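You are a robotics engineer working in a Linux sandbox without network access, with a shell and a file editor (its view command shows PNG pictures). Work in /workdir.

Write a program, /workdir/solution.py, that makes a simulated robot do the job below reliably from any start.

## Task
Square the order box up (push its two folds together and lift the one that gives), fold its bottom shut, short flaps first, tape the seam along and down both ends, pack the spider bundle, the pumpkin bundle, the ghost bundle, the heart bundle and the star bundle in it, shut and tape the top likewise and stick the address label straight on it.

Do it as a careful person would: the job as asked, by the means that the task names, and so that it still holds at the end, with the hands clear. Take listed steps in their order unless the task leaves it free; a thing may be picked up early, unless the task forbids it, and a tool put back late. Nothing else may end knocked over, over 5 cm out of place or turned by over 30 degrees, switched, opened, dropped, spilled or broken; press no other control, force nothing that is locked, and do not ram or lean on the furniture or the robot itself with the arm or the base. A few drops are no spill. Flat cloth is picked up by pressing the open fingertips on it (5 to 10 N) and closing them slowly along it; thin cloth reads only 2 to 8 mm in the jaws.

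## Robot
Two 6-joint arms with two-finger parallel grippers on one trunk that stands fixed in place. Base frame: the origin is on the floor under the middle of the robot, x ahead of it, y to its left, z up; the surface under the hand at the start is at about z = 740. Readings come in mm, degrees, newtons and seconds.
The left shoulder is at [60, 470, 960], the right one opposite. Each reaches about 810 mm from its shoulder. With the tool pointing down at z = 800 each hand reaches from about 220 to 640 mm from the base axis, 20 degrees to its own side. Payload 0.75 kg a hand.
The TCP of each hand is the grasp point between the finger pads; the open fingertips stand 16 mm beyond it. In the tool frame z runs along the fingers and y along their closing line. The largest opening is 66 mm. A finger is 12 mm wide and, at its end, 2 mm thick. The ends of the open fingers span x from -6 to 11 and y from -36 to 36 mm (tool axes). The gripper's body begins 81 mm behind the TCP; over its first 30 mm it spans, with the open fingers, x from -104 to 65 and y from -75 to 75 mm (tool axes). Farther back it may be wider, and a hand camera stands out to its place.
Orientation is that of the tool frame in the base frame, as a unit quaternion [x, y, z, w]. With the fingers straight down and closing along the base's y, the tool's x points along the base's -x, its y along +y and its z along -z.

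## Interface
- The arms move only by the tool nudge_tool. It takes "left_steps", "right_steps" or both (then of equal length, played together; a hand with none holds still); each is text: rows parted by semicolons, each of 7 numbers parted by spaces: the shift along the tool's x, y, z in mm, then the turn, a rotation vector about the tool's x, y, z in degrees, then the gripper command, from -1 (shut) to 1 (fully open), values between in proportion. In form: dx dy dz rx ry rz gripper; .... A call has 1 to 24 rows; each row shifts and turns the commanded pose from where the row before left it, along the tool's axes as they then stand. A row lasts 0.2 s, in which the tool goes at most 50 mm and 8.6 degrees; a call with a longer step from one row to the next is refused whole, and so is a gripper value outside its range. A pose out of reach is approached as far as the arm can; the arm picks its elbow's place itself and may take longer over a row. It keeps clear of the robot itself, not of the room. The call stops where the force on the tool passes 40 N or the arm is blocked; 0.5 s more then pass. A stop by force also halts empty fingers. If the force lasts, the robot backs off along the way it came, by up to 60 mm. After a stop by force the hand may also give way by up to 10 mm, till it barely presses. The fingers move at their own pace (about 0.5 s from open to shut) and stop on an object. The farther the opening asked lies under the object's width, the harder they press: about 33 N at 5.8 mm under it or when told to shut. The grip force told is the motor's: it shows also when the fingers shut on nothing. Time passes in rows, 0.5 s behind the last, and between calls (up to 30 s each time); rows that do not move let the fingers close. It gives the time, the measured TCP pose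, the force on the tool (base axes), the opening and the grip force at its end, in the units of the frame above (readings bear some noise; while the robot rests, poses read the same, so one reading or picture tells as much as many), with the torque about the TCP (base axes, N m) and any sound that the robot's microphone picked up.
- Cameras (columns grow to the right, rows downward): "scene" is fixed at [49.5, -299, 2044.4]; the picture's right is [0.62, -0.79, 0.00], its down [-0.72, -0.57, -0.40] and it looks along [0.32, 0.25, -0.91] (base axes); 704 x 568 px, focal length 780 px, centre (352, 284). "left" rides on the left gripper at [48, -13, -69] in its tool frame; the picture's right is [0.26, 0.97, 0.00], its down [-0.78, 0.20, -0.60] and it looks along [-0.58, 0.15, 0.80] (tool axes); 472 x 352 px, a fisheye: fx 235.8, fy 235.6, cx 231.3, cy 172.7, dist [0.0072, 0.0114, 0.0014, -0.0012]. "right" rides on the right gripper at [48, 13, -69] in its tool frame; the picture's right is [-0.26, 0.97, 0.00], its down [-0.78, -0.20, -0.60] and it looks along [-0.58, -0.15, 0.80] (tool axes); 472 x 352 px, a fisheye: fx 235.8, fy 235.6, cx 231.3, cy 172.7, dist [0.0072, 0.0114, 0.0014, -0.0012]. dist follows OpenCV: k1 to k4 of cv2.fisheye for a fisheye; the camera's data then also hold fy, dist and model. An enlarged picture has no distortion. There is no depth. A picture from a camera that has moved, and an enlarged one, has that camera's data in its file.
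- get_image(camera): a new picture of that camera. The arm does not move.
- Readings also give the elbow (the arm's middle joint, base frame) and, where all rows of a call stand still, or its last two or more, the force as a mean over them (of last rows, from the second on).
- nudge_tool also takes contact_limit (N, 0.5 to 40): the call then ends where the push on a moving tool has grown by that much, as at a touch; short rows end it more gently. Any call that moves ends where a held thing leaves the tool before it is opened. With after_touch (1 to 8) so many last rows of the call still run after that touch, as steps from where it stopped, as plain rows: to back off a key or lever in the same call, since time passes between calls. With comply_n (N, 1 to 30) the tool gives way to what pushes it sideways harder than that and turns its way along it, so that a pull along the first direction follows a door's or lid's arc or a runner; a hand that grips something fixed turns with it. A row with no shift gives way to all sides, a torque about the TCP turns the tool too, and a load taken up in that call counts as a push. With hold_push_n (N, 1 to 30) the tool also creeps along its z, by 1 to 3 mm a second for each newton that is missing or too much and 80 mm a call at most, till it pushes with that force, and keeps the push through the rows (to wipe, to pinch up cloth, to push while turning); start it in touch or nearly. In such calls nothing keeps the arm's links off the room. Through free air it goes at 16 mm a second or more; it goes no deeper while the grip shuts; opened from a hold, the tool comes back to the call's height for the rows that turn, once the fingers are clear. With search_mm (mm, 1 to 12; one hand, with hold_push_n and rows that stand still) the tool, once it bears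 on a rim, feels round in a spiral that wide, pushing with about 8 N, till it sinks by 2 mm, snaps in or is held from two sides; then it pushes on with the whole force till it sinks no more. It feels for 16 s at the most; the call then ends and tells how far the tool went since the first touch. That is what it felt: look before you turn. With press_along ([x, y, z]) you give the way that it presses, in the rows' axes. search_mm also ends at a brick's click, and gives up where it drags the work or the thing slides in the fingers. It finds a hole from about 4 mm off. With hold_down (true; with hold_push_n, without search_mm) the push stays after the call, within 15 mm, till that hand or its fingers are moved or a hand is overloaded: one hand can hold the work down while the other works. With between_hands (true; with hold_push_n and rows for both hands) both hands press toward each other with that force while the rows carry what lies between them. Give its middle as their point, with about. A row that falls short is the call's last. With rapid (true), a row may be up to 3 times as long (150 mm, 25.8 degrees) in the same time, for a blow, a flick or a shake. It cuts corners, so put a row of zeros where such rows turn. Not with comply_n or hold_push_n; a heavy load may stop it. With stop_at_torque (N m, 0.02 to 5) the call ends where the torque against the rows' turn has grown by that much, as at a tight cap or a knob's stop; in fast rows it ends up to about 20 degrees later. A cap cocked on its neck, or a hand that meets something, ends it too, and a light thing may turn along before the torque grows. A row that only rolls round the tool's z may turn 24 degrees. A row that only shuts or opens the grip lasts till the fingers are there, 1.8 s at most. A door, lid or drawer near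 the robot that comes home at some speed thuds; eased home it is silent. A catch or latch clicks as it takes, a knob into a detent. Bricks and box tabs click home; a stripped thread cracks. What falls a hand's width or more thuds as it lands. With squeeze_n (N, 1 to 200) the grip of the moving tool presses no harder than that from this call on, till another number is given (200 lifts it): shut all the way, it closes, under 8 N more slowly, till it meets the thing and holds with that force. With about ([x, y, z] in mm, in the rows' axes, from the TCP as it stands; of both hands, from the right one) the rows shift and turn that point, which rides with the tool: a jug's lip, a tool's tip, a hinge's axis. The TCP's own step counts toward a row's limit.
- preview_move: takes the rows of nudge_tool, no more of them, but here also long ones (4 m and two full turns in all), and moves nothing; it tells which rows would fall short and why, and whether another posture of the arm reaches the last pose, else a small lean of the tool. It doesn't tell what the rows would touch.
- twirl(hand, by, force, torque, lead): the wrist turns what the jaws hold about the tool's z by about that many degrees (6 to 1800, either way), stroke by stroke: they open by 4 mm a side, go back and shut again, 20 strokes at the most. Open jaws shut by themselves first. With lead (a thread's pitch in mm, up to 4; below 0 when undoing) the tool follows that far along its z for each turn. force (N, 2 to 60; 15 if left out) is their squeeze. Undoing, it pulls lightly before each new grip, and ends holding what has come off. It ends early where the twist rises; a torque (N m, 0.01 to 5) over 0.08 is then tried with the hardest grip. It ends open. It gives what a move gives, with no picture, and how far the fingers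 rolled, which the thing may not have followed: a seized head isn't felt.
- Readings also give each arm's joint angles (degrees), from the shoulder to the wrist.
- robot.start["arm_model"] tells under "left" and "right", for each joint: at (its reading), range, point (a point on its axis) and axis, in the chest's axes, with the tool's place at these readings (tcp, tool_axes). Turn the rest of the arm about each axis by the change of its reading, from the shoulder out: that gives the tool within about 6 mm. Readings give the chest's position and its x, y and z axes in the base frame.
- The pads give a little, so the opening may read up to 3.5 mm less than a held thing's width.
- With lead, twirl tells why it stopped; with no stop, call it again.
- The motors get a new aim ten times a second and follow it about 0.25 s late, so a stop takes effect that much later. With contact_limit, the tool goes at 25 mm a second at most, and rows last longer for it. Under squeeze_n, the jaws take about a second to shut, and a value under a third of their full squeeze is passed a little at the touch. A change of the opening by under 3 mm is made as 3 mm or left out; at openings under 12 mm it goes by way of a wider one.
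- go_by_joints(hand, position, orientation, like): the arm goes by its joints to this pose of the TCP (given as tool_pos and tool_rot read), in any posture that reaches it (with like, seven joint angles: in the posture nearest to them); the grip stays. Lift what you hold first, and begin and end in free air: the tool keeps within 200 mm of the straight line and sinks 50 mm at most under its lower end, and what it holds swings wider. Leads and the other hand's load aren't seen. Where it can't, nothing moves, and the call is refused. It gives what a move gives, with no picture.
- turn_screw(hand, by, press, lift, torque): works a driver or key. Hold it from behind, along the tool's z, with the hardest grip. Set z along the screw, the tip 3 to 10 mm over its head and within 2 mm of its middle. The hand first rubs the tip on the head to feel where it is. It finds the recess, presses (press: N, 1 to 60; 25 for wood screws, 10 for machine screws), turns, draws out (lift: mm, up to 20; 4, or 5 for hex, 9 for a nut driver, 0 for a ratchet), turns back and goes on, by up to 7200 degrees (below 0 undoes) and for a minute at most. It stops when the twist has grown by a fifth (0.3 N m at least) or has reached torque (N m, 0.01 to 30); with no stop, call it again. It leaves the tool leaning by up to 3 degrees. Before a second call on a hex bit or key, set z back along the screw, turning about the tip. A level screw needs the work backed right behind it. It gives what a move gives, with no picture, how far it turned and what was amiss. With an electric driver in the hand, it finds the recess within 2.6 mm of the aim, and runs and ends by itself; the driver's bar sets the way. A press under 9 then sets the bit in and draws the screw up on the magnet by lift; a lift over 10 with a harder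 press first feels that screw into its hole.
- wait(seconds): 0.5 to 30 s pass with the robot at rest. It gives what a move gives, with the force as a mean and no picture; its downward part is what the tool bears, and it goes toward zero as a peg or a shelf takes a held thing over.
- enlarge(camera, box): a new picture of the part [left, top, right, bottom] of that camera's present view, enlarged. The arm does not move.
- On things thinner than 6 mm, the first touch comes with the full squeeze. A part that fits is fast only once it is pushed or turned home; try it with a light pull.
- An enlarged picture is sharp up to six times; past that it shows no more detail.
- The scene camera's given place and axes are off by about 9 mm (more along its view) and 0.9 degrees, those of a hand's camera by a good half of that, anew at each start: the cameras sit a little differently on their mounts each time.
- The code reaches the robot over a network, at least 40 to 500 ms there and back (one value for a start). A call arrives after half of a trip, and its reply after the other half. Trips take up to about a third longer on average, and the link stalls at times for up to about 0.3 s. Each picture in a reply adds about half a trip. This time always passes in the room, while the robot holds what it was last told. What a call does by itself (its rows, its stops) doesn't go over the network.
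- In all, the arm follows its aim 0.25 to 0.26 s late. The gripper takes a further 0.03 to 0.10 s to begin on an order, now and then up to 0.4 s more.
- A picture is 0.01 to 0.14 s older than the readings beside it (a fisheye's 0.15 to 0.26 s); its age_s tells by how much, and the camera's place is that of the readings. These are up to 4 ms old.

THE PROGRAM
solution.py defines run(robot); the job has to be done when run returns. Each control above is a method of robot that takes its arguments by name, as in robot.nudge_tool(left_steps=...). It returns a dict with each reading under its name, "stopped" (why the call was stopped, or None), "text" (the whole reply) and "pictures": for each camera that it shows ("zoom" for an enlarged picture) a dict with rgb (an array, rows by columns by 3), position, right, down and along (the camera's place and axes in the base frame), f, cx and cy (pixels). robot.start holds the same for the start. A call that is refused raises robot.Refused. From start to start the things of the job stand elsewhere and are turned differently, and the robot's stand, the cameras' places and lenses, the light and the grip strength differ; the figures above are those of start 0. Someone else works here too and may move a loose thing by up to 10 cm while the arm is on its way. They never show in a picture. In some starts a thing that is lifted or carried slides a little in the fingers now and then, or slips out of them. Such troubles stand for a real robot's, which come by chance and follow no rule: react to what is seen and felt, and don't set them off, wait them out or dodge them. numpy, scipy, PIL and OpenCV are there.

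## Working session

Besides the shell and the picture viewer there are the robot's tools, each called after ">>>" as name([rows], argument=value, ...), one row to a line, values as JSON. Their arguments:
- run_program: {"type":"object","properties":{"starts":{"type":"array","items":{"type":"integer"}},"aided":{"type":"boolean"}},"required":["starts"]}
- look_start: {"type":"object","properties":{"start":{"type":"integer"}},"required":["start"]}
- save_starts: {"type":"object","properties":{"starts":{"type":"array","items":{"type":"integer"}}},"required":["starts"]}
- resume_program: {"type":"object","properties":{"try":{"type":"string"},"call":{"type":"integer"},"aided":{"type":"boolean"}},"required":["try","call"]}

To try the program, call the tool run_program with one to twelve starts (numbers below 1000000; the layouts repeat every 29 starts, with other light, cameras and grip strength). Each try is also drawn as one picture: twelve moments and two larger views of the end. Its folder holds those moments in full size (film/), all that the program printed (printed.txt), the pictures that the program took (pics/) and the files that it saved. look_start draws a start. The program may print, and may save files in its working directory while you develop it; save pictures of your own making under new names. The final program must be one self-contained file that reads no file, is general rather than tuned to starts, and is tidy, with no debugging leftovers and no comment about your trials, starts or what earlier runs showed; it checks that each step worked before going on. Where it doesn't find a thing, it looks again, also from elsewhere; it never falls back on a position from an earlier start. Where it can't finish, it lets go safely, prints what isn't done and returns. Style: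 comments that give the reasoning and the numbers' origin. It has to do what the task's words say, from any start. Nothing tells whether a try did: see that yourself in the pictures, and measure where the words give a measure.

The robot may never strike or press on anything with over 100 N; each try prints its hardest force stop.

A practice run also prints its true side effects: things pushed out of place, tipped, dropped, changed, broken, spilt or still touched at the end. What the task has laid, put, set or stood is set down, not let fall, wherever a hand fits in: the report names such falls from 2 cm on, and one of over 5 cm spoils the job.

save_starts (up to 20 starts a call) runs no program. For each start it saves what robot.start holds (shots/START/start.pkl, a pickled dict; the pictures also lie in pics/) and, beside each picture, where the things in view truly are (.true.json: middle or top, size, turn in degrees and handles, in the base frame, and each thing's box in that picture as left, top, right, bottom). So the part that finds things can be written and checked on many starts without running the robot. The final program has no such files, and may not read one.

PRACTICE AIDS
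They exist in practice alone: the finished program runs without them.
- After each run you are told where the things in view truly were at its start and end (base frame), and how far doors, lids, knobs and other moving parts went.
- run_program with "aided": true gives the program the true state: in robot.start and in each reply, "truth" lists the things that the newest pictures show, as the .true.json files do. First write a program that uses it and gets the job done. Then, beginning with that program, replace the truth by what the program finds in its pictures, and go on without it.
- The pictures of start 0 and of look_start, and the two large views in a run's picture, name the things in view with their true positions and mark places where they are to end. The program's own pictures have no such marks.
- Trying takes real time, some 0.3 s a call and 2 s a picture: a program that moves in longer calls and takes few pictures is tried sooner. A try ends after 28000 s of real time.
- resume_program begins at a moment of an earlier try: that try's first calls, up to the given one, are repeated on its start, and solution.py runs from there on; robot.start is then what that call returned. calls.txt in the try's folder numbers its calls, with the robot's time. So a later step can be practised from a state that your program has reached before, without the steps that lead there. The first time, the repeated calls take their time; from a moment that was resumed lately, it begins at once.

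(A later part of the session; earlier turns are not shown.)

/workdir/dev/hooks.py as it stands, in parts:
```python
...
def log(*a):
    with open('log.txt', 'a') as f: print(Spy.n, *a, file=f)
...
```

```bash
cd /workdir; cat > pr <<'E'
#!/bin/sh
# ./pr RUN_S from to : press/tape lines
d=runs/$(echo $1 | sed 's/_/_start/')
awk -v a=$2 -v b=$3 '$1>=a && $1<=b' $d/log.txt | grep -E "^[0-9]+ (press ${4:--1}|tape |gunfit|roller)" | sed 's/ boxoff.*\]//; s/  */ /g' | cut -c1-200
E
chmod +x pr; ./pr 082_37 180 460; echo; ./pr 082_42 173 330
```

```text
214 gunfit True 102 0.62 [-5.2 -1.2 -0.3 0.2 -1.1 -0.4]
215 roller [101.1 5.1 34.9] tw 0.3/0.0 sw 1.2 w 21.6 true [98.2 4. 34.7]
218 gunfit True 107 0.68 [-0.4 -0.3 0.2 0.5 0.2 0.3]
219 roller [100.3 1.7 26.7] tw -0.2/0.0 sw 0.9 w 21.6 true [97.6 -0.5 26.6]
237 gunfit True 109 0.62 [1.3 0.1 0.4 0.6 1.4 1.3]
238 roller [93.2 4. 28.3] tw -0.2/-3.0 sw 0.1 w 21.6 true [85.4 2.8 27.1]
264 gunfit False 113 0.20 [ 0.2 0.2 0.7 3.6 -1. 4.6]
265 roller [-138.3 6.6 21. ] tw 0.4/0.0 sw -4.4 w 21.6 true [-136.6 -13.1 19.4]
270 press -1 (-16, -35) [-131.4 8.6 -36.6] [11.6 1.6 9.7] F-4 tw 5.7/8.5 sw -5.0 w 22.4 true [-123.6 -14.6 -31.9] 
272 press -1 (-16, -35) [-126.7 7.5 -34.4] [14.6 1.2 9.3] F-4 tw 8.8/8.5 sw -5.6 w 22.8 true [-124. -16.9 -36.2] 
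274 press -1 (-16, -35) [-124.5 7. -36.3] [17.6 1.2 10.2] F-4 tw 9.5/8.5 sw -5.0 w 23.2 true [-122.9 -15.1 -39.4] 
276 press -1 (-16, -35) [-123.1 7.5 -34.5] [20.6 0.9 9.8] F-5 tw 10.8/8.5 sw -4.5 w 23.2 true [-123.4 -12.4 -40.2] 
278 press -1 (-16, -35) [-122.3 7.2 -35.1] [23.6 0.8 9.9] F-5 tw 11.1/8.5 sw -5.0 w 23.6 true [-122.5 -14.4 -41.5] 
280 press -1 (-16, -35) [-120.2 8.5 -36.3] [26.6 -0.3 10.8] F-6 tw 12.1/8.5 sw -6.0 w 24.0 true [-122.9 -15.6 -45. ] 
282 press -1 (-16, -35) [-118.7 7.3 -36.4] [29.6 -0.5 11.8] F-7 tw 13.0/8.5 sw -6.2 w 24.0 true [-123.4 -17.7 -46.3] 
284 press -1 (-16, -35) [-116.3 6.7 -35.6] [32.6 -0.3 12.2] F-7 tw 14.4/8.5 sw -7.7 w 24.8 true [-124.6 -22.2 -48.9] 
286 press -1 (-16, -35) [-114.5 8.9 -35.4] [35.6 -1.6 12.5] F-7 tw 14.1/8.5 sw -8.6 w 24.8 true [-123.6 -24.1 -48.4] 
288 press -1 (-16, -35) [-112.5 7.5 -34.2] [38.6 -2. 12. ] F-7 tw 16.0/8.5 sw -9.8 w 25.2 true [-125.5 -28.3 -50.9] 
315 tape [ 0. 0. -0. 0. 0. -0. 0. -0.]
315 tape [3. 5. 5. 4. 4. 4. 4. 4.]
315 tape [8. 8. 8. 9. 8. 7. 8. 7. 8. 8. 7. 7. 6. 6. 7. 6. 6. 6. 7. 6. 6. 6. 6. 6. 6.]
347 gunfit True 338 0.72 [-3.5 -0.6 5.4 1.5 -5.9 -1. ]
348 roller [105.6 24. 30.7] tw 0.1/0.0 sw 5.8 w 21.6 true [100.5 23.2 25.7]
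351 gunfit True 99 0.68 [ 1.5 0.1 1.8 -0.1 -0.8 0.3]
352 roller [101. 1.9 28.6] tw 0.2/0.0 sw 6.0 w 21.6 true [95.8 -1.6 26.7]
370 gunfit True 317 0.75 [0.9 0.1 1.2 0.4 0.3 2.5]
371 roller [91. 12.6 27.6] tw -0.9/-3.0 sw 6.4 w 21.6 true [85.6 10.3 24.1]
398 gunfit False 90 0.47 [ 5.4 0.1 0.1 -1.7 0.6 -1.3]
399 roller [-134.3 6.8 17. ] tw -0.0/0.0 sw 5.5 w 21.6 true [-130.6 5.2 16.2]
404 press -1 (-16, -35) [-130.8 13.8 -35.3] [9. 4.7 8.5] F-3 tw 6.8/8.5 sw 7.5 w 22.4 true [-124. 19.3 -34.2] 
406 press -1 (-16, -35) [-128.2 12.7 -35.9] [12. 4.9 9.2] F-4 tw 8.7/8.5 sw 7.8 w 22.8 true [-124. 19.9 -38.4] 
408 press -1 (-16, -35) [-126.8 13.3 -36.7] [15. 4.6 10.4] F-5 tw 10.5/8.5 sw 7.6 w 23.2 true [-125.3 20.8 -41.6] 
410 press -1 (-16, -35) [-124.8 12.4 -36. ] [18. 5. 11.1] F-6 tw 11.6/8.5 sw 7.7 w 23.2 true [-124.8 20.9 -42.9] rip
412 press -1 (-35, -60) [-124.3 13.8 -60.9] [21. 4.5 11.7] F-6 tw 10.8/8.5 sw 6.6 w 23.2 true [-123.5 17.9 -66.6] 
414 press -1 (-35, -60) [-120. 12.6 -60.3] [24. 4.7 11.9] F-7 tw 12.7/8.5 sw 4.2 w 23.6 true [-122.5 8.2 -69.6] 
416 press -1 (-35, -60) [-119.5 13.5 -61.1] [27. 4.4 12.7] F-7 tw 12.1/8.5 sw 3.9 w 24.0 true [-121.2 7.2 -69.7] 
418 press -1 (-35, -60) [-118.9 12.9 -61.5] [30. 4.5 13.8] F-8 tw 12.9/8.5 sw 3.7 w 24.0 true [-122.9 6. -72. ] 
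420 press -1 (-35, -60) [-118.6 14.9 -61.2] [33. 3.1 14.6] F-9 tw 13.0/8.5 sw 3.4 w 24.0 true [-123.5 7.2 -71.5] 
422 press -1 (-35, -60) [-116.9 13. -60.3] [36. 3.1 14.8] F-9 tw 14.0/8.5 sw 3.2 w 24.4 true [-123.5 4.8 -72.8] 
424 press -1 (-35, -60) [-115.5 14. -60.8] [39. 2.4 15.4] F-11 tw 14.7/8.5 sw 2.1 w 24.8 true [-123.7 2.6 -74.7] 
426 press -1 (-35, -60) [-112.6 13.5 -60.1] [42. 2. 15.5] F-10 tw 16.3/8.5 sw 0.7 w 25.6 true [-125. -2.7 -77.2] 
428 press -1 (-35, -60) [-110.1 13.6 -60.3] [45. 1.6 15.7] F-11 tw 17.2/8.5 sw 0.4 w 26.4 true [-123.3 -1.4 -79.3] 
430 press -1 (-35, -60) [-107.6 12.1 -60.6] [48. 2.2 16.1] F-10 tw 17.9/8.5 sw -1.2 w 27.2 true [-123.9 -7.5 -81.3] 
457 tape [9. 9. 9. 9. 9. 9. 9. 8.]
457 tape [4. 5. 4. 4. 4. 4. 4. 4.]
457 tape [7. 8. 8. 8. 8. 8. 7. 7. 7. 6. 7. 6. 7. 6. 6. 6. 6. 7. 7. 6. 6. 6. 6. 6. 6.]

210 gunfit True 114 0.71 [-0. -2.6 1.4 0.5 -2.7 -0.5]
211 roller [108.2 4.6 28.8] tw -0.5/0.0 sw 2.5 w 21.8 true [106.9 1.6 25.7]
214 gunfit True 101 0.71 [ 0.5 -0.3 -0.5 0.2 -0.2 -0.3]
215 roller [99.9 1.1 32.2] tw -1.1/0.0 sw 2.3 w 21.8 true [98.6 -2.5 28.6]
236 gunfit True 328 0.77 [ 1.3 0.3 3.1 -0.6 -1.7 1.5]
237 roller [90.6 13.9 25.6] tw -2.5/-3.0 sw 4.4 w 21.8 true [90.6 9.6 22.9]
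265 gunfit False 82 0.50 [ 4. -0.3 -0.9 -0.3 2.5 -1.2]
266 roller [-134.3 -4.2 24.9] tw -0.0/0.0 sw 1.5 w 21.8 true [-132.3 -3.8 20.7]
272 press -1 (-16, -35) [-131.1 7.5 -34.4] [ 5.8 4.6 14.6] F-2 tw 4.9/8.5 sw 2.4 w 22.2 true [-124. 9.5 -32. ] 
274 press -1 (-16, -35) [-129. 7.2 -35.7] [ 8.8 4.5 15. ] F-4 tw 5.7/8.5 sw 1.5 w 22.5 true [-122.7 6.3 -35.1] 
276 press -1 (-16, -35) [-125.3 5.7 -36.2] [11.8 5.5 15.9] F-4 tw 8.6/8.5 sw 1.2 w 22.8 true [-123.9 4.9 -40.8] 
278 press -1 (-16, -35) [-123.2 5.9 -34.9] [14.8 6.2 15.8] F-4 tw 9.2/8.5 sw -0.6 w 23.0 true [-123. -0.9 -41.5] 
280 press -1 (-16, -35) [-122.1 9.6 -37.2] [17.8 4.4 17.3] F-4 tw 9.8/8.5 sw -1.1 w 23.0 true [-123.1 1.2 -44.8] 
282 press -1 (-16, -35) [-121.2 7.9 -35.6] [20.8 3.8 17.7] F-6 tw 10.0/8.5 sw -1.5 w 23.2 true [-123.2 -1.9 -44.1] snap, rip, rip
284 press -1 (-35, -60) [-119.9 6.2 -61.2] [23.8 4.4 18.6] F-6 tw 10.7/8.5 sw -1.2 w 23.5 true [-123.3 -1.8 -70.3] 
286 press -1 (-35, -60) [-119.1 7.2 -59.8] [26.8 4.3 18.5] F-7 tw 10.6/8.5 sw -2.2 w 23.5 true [-122.8 -5. -69.4] 
288 press -1 (-35, -60) [-118.2 7.1 -60.5] [29.8 4.2 18.8] F-7 tw 11.3/8.5 sw -2.4 w 23.8 true [-122.6 -4.7 -70.7] 
290 press -1 (-35, -60) [-115. 6. -60.2] [32.8 4.9 19. ] F-8 tw 12.9/8.5 sw -3.6 w 24.5 true [-124.2 -10.1 -74.7] 
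292 press -1 (-35, -60) [-112.4 7.9 -60.9] [35.8 4.3 19.6] F-8 tw 13.9/8.5 sw -4.4 w 25.0 true [-123.3 -10.6 -77.5] 
294 press -1 (-35, -60) [-110. 6.2 -60. ] [38.8 4.8 19.6] F-8 tw 15.2/8.5 sw -5.5 w 25.8 true [-124.2 -15.5 -79.3] 
296 press -1 (-35, -60) [-108.3 6.5 -60.3] [41.8 5.2 19.8] F-9 tw 16.3/8.5 sw -6.8 w 26.2 true [-125.9 -19.1 -82.4] 
298 press -1 (-35, -60) [-106.4 7.4 -59.9] [44.8 5. 19.7] F-9 tw 16.7/8.5 sw -7.5 w 26.5 true [-125.4 -20.8 -83. ] 
300 press -1 (-35, -60) [-104.3 5.7 -61.9] [47.8 5.9 21. ] F-10 tw 17.4/8.5 sw -8.2 w 27.0 true [-126.3 -23.5 -85.9] 
302 press -1 (-35, -60) [-103.1 9. -63.2] [50.8 4.5 23.3] F-9 tw 18.2/8.5 sw -8.0 w 27.5 true [-127.3 -20.3 -88.8] 
325 tape [ 0. -0. 7. 9. 9. 9. 9. 9.]
325 tape [4. 5. 4. 5. 4. 4. 4. 5.]
325 tape [8. 8. 9. 8. 8. 8. 8. 8. 8. 8. 8. 7. 7. 7. 7. 8. 8. 8. 8. 8. 8. 7. 7. 7. 7.]
```

```bash
cd /workdir; for d in runs/082_start*; do echo "== $d"; grep -E "^[0-9]+ tape \[" $d/log.txt | python3 -c "
import sys,re
L=[l.split(' ',2) for l in sys.stdin]
from itertools import groupby
for n,g in groupby(L,key=lambda l:l[0]):
    g=list(g)
    if len(g)==3:
        f=lambda s:''.join('?' if t=='nan' else '-' if float(t)<0 else str(min(9,int(float(t)))) for t in re.findall(r'-?\d+\.?|nan',s))
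        print(n,f(g[0][2])[::-1],f(g[2][2]),f(g[1][2]))
"; done
```

```text
== runs/082_start29
281 99999999 6666666777777777777888886 64444434
694 55540000 6766677777778888888888897 33334666
815 55556667 6766677777778888888888897 43334666
== runs/082_start33
277 99999999 7988887778888888999999999 55544444
727 55565666 7988888888888889898999999 44434565
== runs/082_start35
281 79998999 7888888877777777778888888 45444200
416 78999999 6888888777777777777788888 44444443
873 55566677 7888887787777777778888888 34333555
== runs/082_start37
315 00000000 8889878788776676667666666 35544444
457 89999999 7888887776767666677666666 45444444
595 89999999 7888878777766666675666666 34454445
737 89999999 6888887777666666675555555 45444444
881 99999899 8888887877666666676555656 44554555
1325 55556667 9988888877777777777766665 54444676
== runs/082_start42
325 99999700 8898888888877778888887777 45454445
473 99999999 7988888888877777888886766 44444443
621 99989999 6889888888887778888866666 44454444
769 99999999 7999888888877877788888666 45455444
916 99999999 7889888888877887888886666 55544445
1354 99999999 9988888888888888788877777 43334665
== runs/082_start43
299 99999989 6877777777776777777776666 44454544
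741 99999999 8877777777777777777776666 34333566
== runs/082_start45
308 99998600 0199888888887777888888888 44443434
431 99999999 6899988888877777888888888 44444434
865 55565400 -088888887777888888888889 33334555
996 55556400 0088888888877787888888889 43334555
1117 55655400 1188888888777888888888889 33333565
1235 55555555 7888888888877788888888899 33334565
== runs/082_start48
294 99999999 7898888888877877888888888 84444433
803 56555400 9999888888888888888888889 34333565
935 55666667 9988888888888888888888888 34434565
== runs/082_start49
301 77788888 8888777777777778888888899 44444444
822 55555555 7888777777777888888888899 44434665
== runs/082_start51
307 99999999 7989898888888888899899999 44443443
418 89999989 9989989888888888888998999 45544443
554 99999999 6999888888877888888899999 44444333
698 99999999 6999898888887888889998999 44444434
814 99999999 6999988888888888888988999 44444444
1220 66667788 9898888888888888898999999 33344566
== runs/082_start54
275 78888888 7888877888888888888898998 44334433
710 55530000 7888888888888888888888899 33335655
839 55555566 8888887888888888888888899 33335555
== runs/082_start55
349 00000000 6787777788877777778888888 54444444
461 88998999 6787778788788777788888899 45343444
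889 55557677 9888878777787888888889899 44334675
```

```bash
cd /workdir; cat > tp <<'E'
#!/bin/sh
# ./tp RUN_S from to : roll/press lines with sounds
d=runs/$(echo $1 | sed 's/_/_start/')
awk -v a=$2 -v b=$3 '$1>=a && $1<=b' $d/log.txt | grep -E "^[0-9]+ +(press|roll |tape |gunfit|!! heard)" | python3 -c "
import sys,re
h=''
for l in sys.stdin:
    l=re.sub(r' +',' ',l.strip())
    if '!! heard' in l: h+=' '+l.split('heard:')[1]; continue
    l=re.sub(r' boxoff.*','',l); l=re.sub(r' w [\d.]+','',l); l=re.sub(r'(\]) \[[^\]]*\]',r'\1',l,1) if re.search('press|roll ',l) else l
    print(l[:140],h); h=''
"
E
chmod +x tp; ./tp 082_43 200 300; echo; ./tp 082_45 760 866
```

```text
215 gunfit True 106 0.72 [-2.3 -1.6 1.8 -1.1 0.3 -0.4] 
219 gunfit True 124 0.66 [ 0.1 -0.4 -0.1 -0.1 -0.1 -0.1] 
223 roll (135.5, -54, -6, 0) [138.1 7.4 -51.7] 0 tw 0.6/0.0 sw 0.2 true [140.3 6.2 -52.7] 
224 press_end/lead_roller r [ 549 -178 1066] err [ 6.5 -7.4 -2.9] F [ 3 -3 -7] q [ 24 16 76 25 52 -31]   rip
225 press 1 (-56, -31) [140.4 2.7 -36.5] F4 tw -5.3/-11.0 sw -0.7 true [129.7 0.3 -36.1] 
226 press_end/lead_roller r [ 549 -175 1100] err [ 7.4 -8.7 3.2] F [-3 -5 -7] q [ 25 16 69 22 56 -27]   rip
227 press 1 (-31, -7) [140.4 6.8 -2.9] F0 tw -5.3/-11.0 sw -0.7 true [129.3 4.5 -1.5] 
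231 roll (127.5, 28, 8, 0) [126.9 6.9 25.8] 0 tw -1.0/-3.0 sw 0.6 true [125.8 6.4 23.8] 
233 roll (95, 28, 8, 0) [94. 6.2 28.4] 0 tw -1.5/-3.0 sw 0.0 true [93.8 4.1 25.7] 
235 gunfit True 136 0.67 [0.5 0.1 0.9 0.4 0.4 2.2] 
240 roll (95, 12.0, 8, 7) [96.1 5.4 12.5] 1 tw 0.7/0.0 sw -0.1 true [102.3 1.5 11.6]   rip
243 roll (56, 12.0, 8, 7) [59.2 6.5 12.5] 1 tw -0.0/0.0 sw -0.5 true [67.4 1.3 11.7]   rip
249 roll (16, 12.0, 8, 7) [16. 6.7 12.7] 1 tw 0.7/0.0 sw -0.7 true [22.3 4.9 11.7]   rip
251 roll (-24, 12.0, 12, 7) [-24.3 4.5 12.6] 1 tw 0.3/0.0 sw -1.1 true [-17.1 1.4 11.5]   rip
253 roll (-62, 12.0, 18, 7) [-61.7 9.7 11.8] 0 tw -0.1/0.0 sw -1.0 true [-53. 6.6 11.9]   rip, rip
256 roll (-95, 12.0, 26, 7) [-96.1 7.8 10.1] -2 tw -0.7/0.0 sw 0.3 true [-85.9 8.1 11.3]   rip, rip
260 roll (-104, 30, 42, 0) [-103.8 7.9 28.5] -0 tw -0.1/0.0 sw 0.2 true [-94. 7.3 29.5] 
262 roll (-139.5, 22, 62, 0) [-138.3 7.1 22.8] 0 tw 0.0/0.0 sw 0.1 true [-129.9 6.5 24.7] 
264 gunfit False 148 0.28 [ 1.5 -0. 1.3 0.7 -1.6 1.1] 
267 roll (-139.5, -18, 64, 0) [-139.2 7.8 -18.4] 0 tw 0.2/0.0 sw 0.1 true [-131.5 6.7 -16.6] 
269 press_end/lead_roller r [ 180 75 1001] err [-5.5 2.4 -5.1] F [-3 4 -2] q [ 99 35 73 -70 78 28]   rip
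270 press -1 (-16, -35) [-133. 7.6 -36.8] F-5 tw 7.8/8.5 sw -1.4 true [-123.4 1.5 -32.7] 
271 press_end/lead_roller r [180 73 979] err [-7.5 1.5 -3.4] F [-4 2 -2] q [ 99 35 75 -71 77 32] 
272 press -1 (-35, -60) [-131.4 5.3 -59.2] F-5 tw 7.4/8.5 sw -2.1 true [-120.8 -3.3 -54.3] 
273 press_end/lead_roller r [184 72 978] err [-7.1 1.6 -4. ] F [-4 4 -1] q [ 99 35 76 -71 76 32]   rip
274 press -1 (-35, -60) [-129.3 6.7 -61.6] F-6 tw 9.5/8.5 sw -2.8 true [-122.6 -3.3 -61.5] 
279 roll (-155.5, -50, 30, 0) [-154.8 6.2 -47.4] 0 tw 8.7/8.5 sw 1.6 true [-144.8 11.3 -47.8]   snap
281 roll (-225.5, -10, 20, 0) [-225.1 7.3 -7.6] 0 tw 6.8/8.5 sw 0.8 true [-210.6 9.6 -8.3] 
284 roll (-195.5, 70, 8, 0) [-194.1 7.7 74.1] 0 tw 7.0/8.5 sw 1.1 true [-180.4 10.7 71.8] 
299 tape [9. 8. 9. 9. 9. 9. 9. 9.] 
299 tape [4. 4. 4. 5. 4. 5. 4. 4.] 
299 tape [6. 8. 7. 7. 7. 7. 7. 7. 7. 7. 7. 7. 6. 7. 7. 7. 7. 7. 7. 7. 7. 6. 6. 6. 6.] 

769 gunfit True 178 0.76 [-0.9 -3.2 -2.7 -0.8 1.6 0.6] 
773 gunfit True 216 0.81 [ 0.6 0.7 0.2 0.2 -0.2 -0.4] 
777 roll (135.5, -54, -6, 0) [137.7 5.6 -51.4] 0 tw 0.0/0.0 sw -0.7 true [136.8 7.4 -51.7] 
778 press_end/lead_roller r [ 557 -170 988] err [ 5.2 -5. -7.3] F [ 2 -1 -8] q [ 25 19 87 29 38 -36] 
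779 press 1 (-56, -31) [135.6 4.5 -40.6] F2 tw -7.6/-11.0 sw -1.6 true [125.9 3.6 -40.7] 
780 press_end/lead_roller r [ 556 -167 996] err [ 5.7 -5.3 -5.8] F [ 3 -1 -8] q [ 26 19 85 28 39 -34] 
781 press 1 (-56, -31) [133.6 5.1 -32.3] F3 tw -8.7/-11.0 sw -1.6 true [126.7 3.4 -32.2] 
782 press_end/lead_roller r [ 556 -166 997] err [ 7.1 -6.7 -5.3] F [ 2 -2 -7] q [ 26 18 85 28 39 -34] 
783 press 1 (-56, -31) [132.9 7.2 -31.1] F3 tw -9.0/-11.0 sw -1.6 true [126.8 5. -31.4] 
784 press_end/lead_roller r [ 554 -164 996] err [ 7.4 -6.7 -6.7] F [ 4 -2 -8] q [ 26 18 86 28 38 -35] 
785 press 1 (-56, -31) [131.5 7.7 -32.6] F4 tw -9.9/-11.0 sw -2.1 true [127.9 3.4 -33.8] 
786 press_end/lead_roller r [ 551 -164 1000] err [ 7.2 -8.1 -4.4] F [ 4 -3 -8] q [ 26 17 86 27 38 -34]   rip, snap, rip, snap, rip
787 press 1 (-56, -31) [130.2 5.1 -29.3] F5 tw -10.1/-11.0 sw -2.4 true [127.3 -0.4 -31. ] 
788 press_end/lead_roller r [ 550 -162 1022] err [ 8.6 -9.1 -5.1] F [ 4 -3 -7] q [ 27 17 83 24 42 -30]   rip
789 press 1 (-31, -7) [129.5 6.4 -7.3] F5 tw -10.3/-11.0 sw -2.0 true [126.8 1.9 -8.2] 
793 roll (127.5, 28, 8, 0) [127.5 7.6 29.9] 0 tw -3.5/-3.0 sw -0.3 true [129. 8.3 26.6] 
795 roll (95, 28, 8, 0) [94.4 5.6 27.6] 0 tw -2.8/-3.0 sw -0.3 true [94.5 6.5 24.6] 
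797 gunfit True 413 0.79 [ 2.4 -0.1 2.3 -0. -0.2 0.4] 
802 roll (95, 12.0, 8, 7) [95. 5.5 10.7] -1 tw -0.6/0.0 sw -1.9 true [97.2 0.2 11.8]   rip
805 roll (56, 12.0, 8, 7) [57.1 5. 10.9] -1 tw 0.1/0.0 sw -1.5 true [57.8 1.4 11.8]   rip
811 roll (16, 12.0, 8, 7) [17. 7.1 11. ] -1 tw -0.2/0.0 sw -2.1 true [18. 2.2 11.8]   rip
813 roll (-24, 12.0, 12, 7) [-23.1 6.3 11.3] -1 tw -0.1/0.0 sw -2.4 true [-21.5 0.6 11.6]   rip, rip
815 roll (-62, 12.0, 18, 7) [-62. 8.8 9.6] -2 tw -2.5/0.0 sw -4.2 true [-54.8 -4. 12.7]   rip
818 roll (-95, 12.0, 26, 7) [-96.1 9.1 5.6] -6 tw -5.4/0.0 sw -6.1 true [-82.3 -11.7 13.1]   rip, rip
822 roll (-104, 30, 42, 0) [-103.7 7.8 29.8] -0 tw 1.8/0.0 sw -1.9 true [-105.3 4.8 28. ] 
824 roll (-139.5, 22, 62, 0) [-137.5 8.2 21.3] -0 tw 1.5/0.0 sw -2.3 true [-137.3 3.6 19.7] 
826 gunfit True 346 0.65 [ 2.3 0.1 -1.8 -0.2 0.7 -0.2] 
830 roll (-139.5, -18, 64, 0) [-139.5 7.4 -17.7] 0 tw 2.5/0.0 sw -2.3 true [-140.6 9.2 -21.1] 
832 press_end/lead_roller r [198 94 926] err [-1. -0.6 -9. ] F [-1 1 -2] q [ 97 45 70 -74 75 36] 
833 press -1 (-16, -35) [-129.2 7.2 -34.9] F-2 tw 8.5/8.5 sw -1.9 true [-124.8 9.9 -34.5] 
834 press_end/lead_roller r [199 93 928] err [-2.5 -0.2 -7.4] F [-3 2 -2] q [ 97 44 70 -74 75 37] 
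835 press -1 (-16, -35) [-127.8 6.9 -33.7] F-3 tw 9.3/8.5 sw -2.8 true [-125.4 5.8 -34.4] 
836 press_end/lead_roller r [200 92 926] err [-3.8 0.3 -8.3] F [-4 3 -2] q [ 97 44 71 -74 75 37]   snap, rip
837 press -1 (-16, -35) [-127.1 6.4 -36.6] F-4 tw 9.7/8.5 sw -4.2 true [-125.8 0.7 -38.5] 
838 press_end/lead_roller r [200 91 902] err [-6. 1. -8.7] F [-5 1 -2] q [ 97 46 72 -75 73 41]   rip, snap, rip
839 press -1 (-35, -60) [-126.6 7.3 -61.5] F-4 tw 10.2/8.5 sw -4.5 true [-126.7 0.4 -64.3] 
844 roll (-155.5, -50, 30, 0) [-156.4 6.8 -47.3] 0 tw 8.8/8.5 sw -3.2 true [-154. 4.4 -48.8] 
846 roll (-225.5, -10, 20, 0) [-225.3 8. -14.7] 0 tw 8.2/8.5 sw -3.0 true [-222.9 5.6 -16.3]   snap
850 roll (-195.5, 70, 8, 0) [-195.6 7.9 70.2] 0 tw 7.2/8.5 sw -2.6 true [-190.7 5.8 68.8] 
865 tape [-0. -0. 4. 5. 6. 5. 5. 5.] 
865 tape [3. 3. 3. 3. 4. 5. 5. 5.] 
865 tape [-1. 0. 8. 8. 8. 8. 8. 8. 8. 7. 7. 7. 7. 8. 8. 8. 8. 8. 8. 8. 8. 8. 8. 8. 9.] <string>:7: DeprecationWarning: 'count' is passed as positional argument
<string>:7: DeprecationWarning: 'count' is passed as positional argument
```

```bash
cd /workdir; cat > dev/left.py <<'E'
import re,sys,glob
import numpy as np
num=lambda s:[float(x) for x in re.findall(r'-?\d+\.?\d*',s)]
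for f in sorted(glob.glob('/workdir/runs/%s_start*/log.txt'%sys.argv[1])):
    st=f.split('start')[1].split('/')[0]; out=None; h=''
    for l in open(f):
        t=re.search(r'tw (\S+)/\S+ sw (\S+) .*true \[([^\]]*)\]',l); T=t and (float(t[1]),float(t[2]),*num(t[3]))
        if ' ===== ' in l: step=l.split()[2]
        if re.search(r'roll \(56,',l) and T: out='%s/%-2s @%-4s top0 e%3.0f sw%3.0f'%(st,step,l.split()[0],T[3],T[1]); n=0; last=None
        if out is None: continue
        if re.search(r'roll \(-(9\d|1\d\d), 12',l) and T: out+=' | end u%4.0f e%3.0f tw%3.0f sw%3.0f'%(T[2],T[3],T[0],T[1])
        if ' gunfit' in l: out+=' | fit %s'%' '.join(l.split()[3:5])
        if ' roller ' in l and T: r=num(l.split('[')[1].split(']')[0]); out+=' d(%3.0f %3.0f %3.0f)'%tuple(np.array(T[2:])-r)
        m=re.search(r'press -1 (\([^)]*\))',l)
        if m and T:
            if m[1]!=last: out+=' |'; n=0
            n+=1
            if n==1: out+=' e%.0f'%T[3]
            last=m[1]; snd=l.split(']')[-1].strip()
            if 'rip' in snd: out+=' #%d tw%.0f e%.0f z%.0f %s'%(n,T[0],T[3],T[4],''.join(w[0] for w in snd.split()))
        if re.search(r' tape \[',l): print(out); out=None
E
python3 dev/left.py 082
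```

```text
29/4  @229  top0 e -2 sw  5 | end u -91 e  1 tw -1 sw  5 | fit 119 0.49 d( 13  -3   9) | e-7 #1 tw9 e-7 z-32 r | e-8 #1 tw11 e-8 z-55 r
29/12 @626  top0 e  2 sw  4 | end u -92 e  5 tw -2 sw  4 | fit 110 0.55 d(  6 -17   3) | e-14
29/12 @762  top0 e  6 sw  3 | end u -94 e 10 tw -1 sw  3 | fit 110 0.58 d(  4 -14   2) | e-4 #1 tw7 e-4 z-29 r | e-5 #1 tw7 e-5 z-57 r
33/4  @223  top0 e -3 sw  3 | end u -90 e -3 tw -1 sw  2 | fit 90 0.34 d(  6  -8   8) | e-1 #1 tw6 e-1 z-33 r | e-3 #1 tw8 e-3 z-50 r
33/12 @670  top0 e -1 sw  1 | end u -93 e  4 tw -0 sw  2 | fit 166 0.63 d(  4 -10   1) | e-4 #1 tw6 e-4 z-30 r | e-3 #1 tw7 e-3 z-57 rsr
35/4  @222  top0 e -3 sw  3 | end u -92 e -0 tw -2 sw  2 | fit 91 0.37 d(  4   2  -0) | e7 #3 tw9 e10 z-39 r | e6 #1 tw9 e6 z-61 r
35/4  @357  top0 e 10 sw  6 | end u -85 e 17 tw -1 sw  6 | fit 98 0.40 d(  7   6   2) | e15 #2 tw9 e18 z-36 r | e15 #1 tw11 e15 z-63 r
35/12 @811  top0 e  6 sw  6 | end u -94 e  7 tw -0 sw  6 | fit 76 0.39 d( -1   1  -2) | e8 #5 tw9 e16 z-45 r | e15 #1 tw10 e15 z-66 sr
37/4  @243  top0 e -4 sw -2 | end u -90 e-10 tw -1 sw -5 | fit 113 0.20 d(  2 -20  -2) | e-15
37/4  @378  top0 e  7 sw  6 | end u -93 e  5 tw -0 sw  5 | fit 90 0.47 d(  4  -2  -1) | e19 #4 tw12 e21 z-43 r | e18
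37/4  @517  top0 e -4 sw  6 | end u -92 e -0 tw  0 sw  6 | fit 85 0.49 d(  2   2  -3) | e8 #4 tw10 e10 z-40 sr | e8
37/4  @654  top0 e  7 sw  6 | end u -96 e  5 tw -0 sw  5 | fit 85 0.48 d( -0   0  -4) | e11 #5 tw11 e14 z-42 r | e9
37/4  @800  top0 e  2 sw  6 | end u -95 e  6 tw -0 sw  7 | fit 86 0.48 d(  1   1  -3) | e8 #5 tw11 e9 z-42 r | e6
37/12 @1264 top0 e -1 sw  3 | end u -93 e -1 tw -1 sw  3 | fit 84 0.46 d( -3   2  -3) | e10 #5 tw10 e16 z-40 r | e9 #1 tw11 e9 z-67 r
42/4  @244  top0 e  0 sw  4 | end u -91 e -2 tw -1 sw  2 | fit 82 0.50 d(  2   0  -4) | e10 #6 tw10 e-2 z-44 srr | e-2
42/4  @394  top0 e  5 sw -1 | end u -93 e  8 tw -4 sw -1 | fit 90 0.61 d( -2   6  -6) | e20 #5 tw9 e8 z-44 r | e8
42/4  @537  top0 e -7 sw  5 | end u-101 e  1 tw -0 sw  5 | fit 91 0.53 d( -2   3  -8) | e3 #6 tw10 e-3 z-47 r | e-2
42/4  @687  top0 e  0 sw  1 | end u -87 e  0 tw -2 sw -2 | fit 83 0.53 d( -2   6  -7) | e13 #6 tw9 e5 z-43 srr | e7
42/4  @836  top0 e -3 sw  4 | end u -94 e -1 tw -1 sw  3 | fit 82 0.54 d(  1   1  -4) | e3 #6 tw10 e-3 z-42 r | e-3
42/12 @1295 top0 e  1 sw -2 | end u -91 e  1 tw -5 sw -2 | fit 93 0.56 d( -2   4  -5) | e12 #2 tw8 e14 z-37 r | e13 #1 tw8 e13 z-62 sr
43/4  @243  top0 e  1 sw -0 | end u -86 e  8 tw -1 sw  0 | fit 148 0.28 d(  8  -1   3) | e2 #1 tw8 e2 z-33 r | e-3 #2 tw10 e-3 z-62 r
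43/12 @683  top0 e -4 sw -3 | end u -92 e -2 tw -1 sw -3 | fit 348 0.55 d(  0 -11   3) | e-3 #3 tw9 e-2 z-32 r | e-1 #1 tw8 e-1 z-59 rsr
45/4  @233  top0 e -1 sw -3 | end u -83 e-14 tw -3 sw -8 | fit 362 0.61 d(  3   8  -1) | e8 #3 tw9 e-1 z-39 sr | e1
45/4  @371  top0 e  5 sw  1 | end u -82 e  2 tw -5 sw -1 | fit 348 0.62 d(  2   2  -1) | e17 #4 tw9 e4 z-36 r | e2 #1 tw10 e2 z-58 r
45/12 @805  top0 e  1 sw -2 | end u -82 e-12 tw -5 sw -6 | fit 346 0.65 d(  0   1  -2) | e10 #3 tw10 e1 z-38 sr | e0 #1 tw10 e0 z-64 rsr
45/12 @933  top0 e  6 sw -0 | end u -85 e-13 tw -4 sw -6 | fit 345 0.65 d( -2  -4  -2) | e12 #4 tw10 e4 z-40 sr | e3 #1 tw10 e3 z-65 sr
45/12 @1058 top0 e -6 sw -1 | end u -90 e-10 tw -3 sw -3 | fit 204 0.61 d( -0  -4  -3) | e1 #3 tw9 e-6 z-38 sr | e-7 #1 tw9 e-7 z-63 rsr
45/12 @1178 top0 e  1 sw -3 | end u -88 e-12 tw -3 sw -7 | fit 145 0.63 d(  4  -8  -0) | e0 #1 tw9 e0 z-35 r | e-0 #1 tw9 e-0 z-58 sr
48/4  @235  top0 e  2 sw  2 | end u -82 e -5 tw -4 sw -1 | fit 162 0.57 d(  3   8   1) | e11 #3 tw9 e3 z-38 r | e4 #1 tw9 e4 z-60 r
48/12 @743  top0 e  5 sw  4 | end u -91 e  7 tw -0 sw  4 | fit 106 0.58 d(  6  14   6) | e13 #3 tw12 e6 z-37 sr | e7 #1 tw11 e7 z-61 r
48/12 @875  top0 e  5 sw  3 | end u -92 e  8 tw -0 sw  4 | fit 123 0.54 d(  3  10   3) | e18 #3 tw11 e11 z-40 r | e11 #2 tw12 e9 z-66 sr
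49/4  @245  top0 e  1 sw  6 | end u -86 e  1 tw -2 sw  5 | fit 146 0.54 d(  8   5   5) | e11 #1 tw8 e11 z-35 r | e9 #1 tw9 e9 z-61 r
49/12 @758  top0 e -4 sw -5 | end u -94 e -2 tw -5 sw -6 | fit 107 0.54 d( -2   5   0) | e10 #3 tw7 e12 z-34 r | e9 #1 tw6 e9 z-60 rsr
51/4  @229  top0 e -3 sw  2 | end u -88 e-10 tw -2 sw -0 | fit 131 0.61 d(  1  -3  -3) | e2 #5 tw9 e-6 z-40 r | e-6
51/4  @372  top0 e  4 sw  3 | end u -90 e  5 tw -2 sw  2 | fit 139 0.67 d(  5   5   4)
51/4  @480  top0 e -5 sw  3 | end u -88 e -2 tw -2 sw  3 | fit 345 0.68 d( -1  -7  -1) | e-11
51/4  @617  top0 e  2 sw  2 | end u -86 e  3 tw -2 sw -0 | fit 96 0.57 d(  0  -2  -2) | e1 #4 tw9 e0 z-37 sr | e-3
51/4  @759  top0 e -1 sw  5 | end u -91 e  3 tw -0 sw  5 | fit 135 0.76 d( 10   1  19) | e12 #1 tw10 e12 z-31 r | e10 #1 tw10 e10 z-46 r
51/12 @1165 top0 e  2 sw  3 | end u -90 e  2 tw -0 sw  2 | fit 337 0.75 d(  5   1   6) | e-0 #2 tw9 e4 z-32 r | e2 #1 tw9 e2 z-57 rsr
54/4  @223  top0 e -1 sw -1 | end u -89 e  0 tw  0 sw -2 | fit 74 0.28 d( 12  -8   0) | e-4 #1 tw9 e-4 z-37 r | e-10 #1 tw9 e-10 z-62 r
54/12 @654  top0 e -5 sw -7 | end u -92 e -7 tw -6 sw -8 | fit 83 0.35 d( -1   4  -7) | e5 #3 tw8 e4 z-44 sr | e2 #1 tw8 e2 z-68 sr
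54/12 @779  top0 e  3 sw -4 | end u -94 e  9 tw -3 sw -3 | fit 84 0.33 d( -3   1  -6) | e12 #3 tw8 e15 z-41 r | e14 #1 tw8 e14 z-66 rsr
55/4  @277  top0 e -9 sw -3 | end u -90 e-13 tw -1 sw -6 | fit 81 0.28 d(  1 -17   4) | e-14
55/4  @407  top0 e  3 sw  2 | end u -89 e  6 tw -0 sw  1 | fit 99 0.31 d(  7  -2   5) | e7 #1 tw7 e7 z-36 r | e2 #1 tw8 e2 z-54 r
55/12 @831  top0 e  3 sw  5 | end u -92 e  9 tw -1 sw  5 | fit 77 0.32 d(  4  -1   1) | e0 #2 tw7 e2 z-32 r | e1 #1 tw8 e1 z-58 sr
```

```bash
cd /workdir; for p in "29 626" "37 243" "55 277" "48 743"; do set -- $p; awk -v a=$2 '$1>=a' runs/082_start$1/log.txt | grep -m1 -A1 gunfit | cut -c1-150; done; f=""; for p in "29 626" "37 243" "55 277" "48 743"; do set -- $p; n=$(awk -v a=$2 '$1>=a' runs/082_start$1/log.txt | grep -m1 gunfit | cut -d' ' -f1); f="$f runs/082_start$1/fit_${n}_s.jpg runs/082_start$1/fit_${n}_l.jpg"; done; python3 mont.py v/a.png 4 0.75 $f; grep -n "def with_roller" -B2 -A16 src/5_poses.py;  grep -n "def beside_seam" -A10 src/5_poses.py; grep -n "def across_seam" -A10 src/5_poses.py; grep -n "def facing_end" -A10 src/5_poses.py
```

```text
645 gunfit False 110 0.55 [-1.  -0.   0.4  2.4 -3.2  4.4]
646 roller [-138.    21.5   22.5] tw -0.8/0.0 sw 3.6 w 21.6 true [-131.7    4.8   25.9] boxoff [-2.3 -0.3 -1.2]
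264 gunfit False 113 0.20 [ 0.2  0.2  0.7  3.6 -1.   4.6]
265 roller [-138.3    6.6   21. ] tw 0.4/0.0 sw -4.4 w 21.6 true [-136.6  -13.1   19.4] boxoff [-0.1  6.4  0.3]
297 gunfit False 81 0.28 [-0.4  0.6 -3.7  0.5  1.5  0.3]
298 roller [-136.3    8.6   22.5] tw 0.3/0.0 sw -5.1 w 21.5 true [-135.2   -8.4   26.2] boxoff [-2.6  3.4  0.3]
765 gunfit False 106 0.58 [ 5.1  0.1 -1.1 -4.   2.6 -2.3]
766 roller [-141.8   -7.7   17.2] tw -0.2/0.0 sw 3.6 w 21.8 true [-136.1    6.    23.1] boxoff [ 2.1  7.8 -1.2]
140-
141-
142:def with_roller(top, grasp, u, z, lean=8, force=0):
143-    """The pose that has the roller's axis at (u, z) from the middle of the shut flaps' surface. The handle stands up
144-    from it and leans by so much toward the left, which is the way that the gun goes."""
145-    gun = np.column_stack([top.u * sin(lean) - Z * cos(lean), top.u * cos(lean) + Z * sin(lean), -top.e])
146-    R = gun @ grasp.R.T
147-    return Pose(top.at(u, 0, 1.5 * CARD + z) - R @ (grasp.p + grasp.R @ ROLLER), R, 0, -force * Z)
148-
149-
150-def laying_gun(gun, hang, twist):
151-    """The hand on its arc about the gun's nose, which rests on the table while the gun swings back to level."""
152-    reach = ROLLER[0] - 32
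153-    return at_handle(gun, reach * sin(hang), twist).moved(reach * (1 - cos(hang)) * heading(gun[2] + twist))
154-
155-
156-def facing_end(top, hand):
157-    """The hand's camera on the end wall at its side."""
158-    out = -SIDE[hand] * top.u
117:def beside_seam(top, up, force=0):
118-    """The open left fingers on the far long flap, leaning away from the gun's way."""
119-    return Pose(top.at(-10, 56, 6 + up), frame(leaning((top.e, 38), (-top.u, 15)), x=-top.e), OPEN, -force * Z)
120-
121-
122-def at_handle(gun, up=0, twist=0):
123-    """Fingers at the gun's handle, as near to the heavy roll as they fit, and twisted by so much against it."""
124-    return Pose(Site.of(gun, TABLE + 5).at(32, 0, up), frame(-Z, x=heading(gun[2] + twist)))
125-
126-
127-def over_gun(gun, twist):
112:def across_seam(top, up, force=0):
113-    """The open left fingers on both long flaps, leaning back so that the gun can come near."""
114-    return Pose(top.at(-20, 0, 8 + up), frame(leaning((-top.u, 42)), x=-Z), OPEN, -force * Z)
115-
116-
117-def beside_seam(top, up, force=0):
118-    """The open left fingers on the far long flap, leaning away from the gun's way."""
119-    return Pose(top.at(-10, 56, 6 + up), frame(leaning((top.e, 38), (-top.u, 15)), x=-top.e), OPEN, -force * Z)
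120-
121-
122-def at_handle(gun, up=0, twist=0):
156:def facing_end(top, hand):
157-    """The hand's camera on the end wall at its side."""
158-    out = -SIDE[hand] * top.u
159-    return Pose(top.c + (HALF_LONG + 70) * out + 25 * Z, frame(leaning((unit(level(SHOULDER[hand] - top.c)), 8)), x=out), OPEN)
160-
161-
162-# The box's outer corner from its middle, and the angle of the diagonal to its length.
163-CORNER = np.array([HALF_LONG, HALF_WIDE]) + CARD
164-DIAGONAL = yaw_of(CORNER)
165-
166-
```

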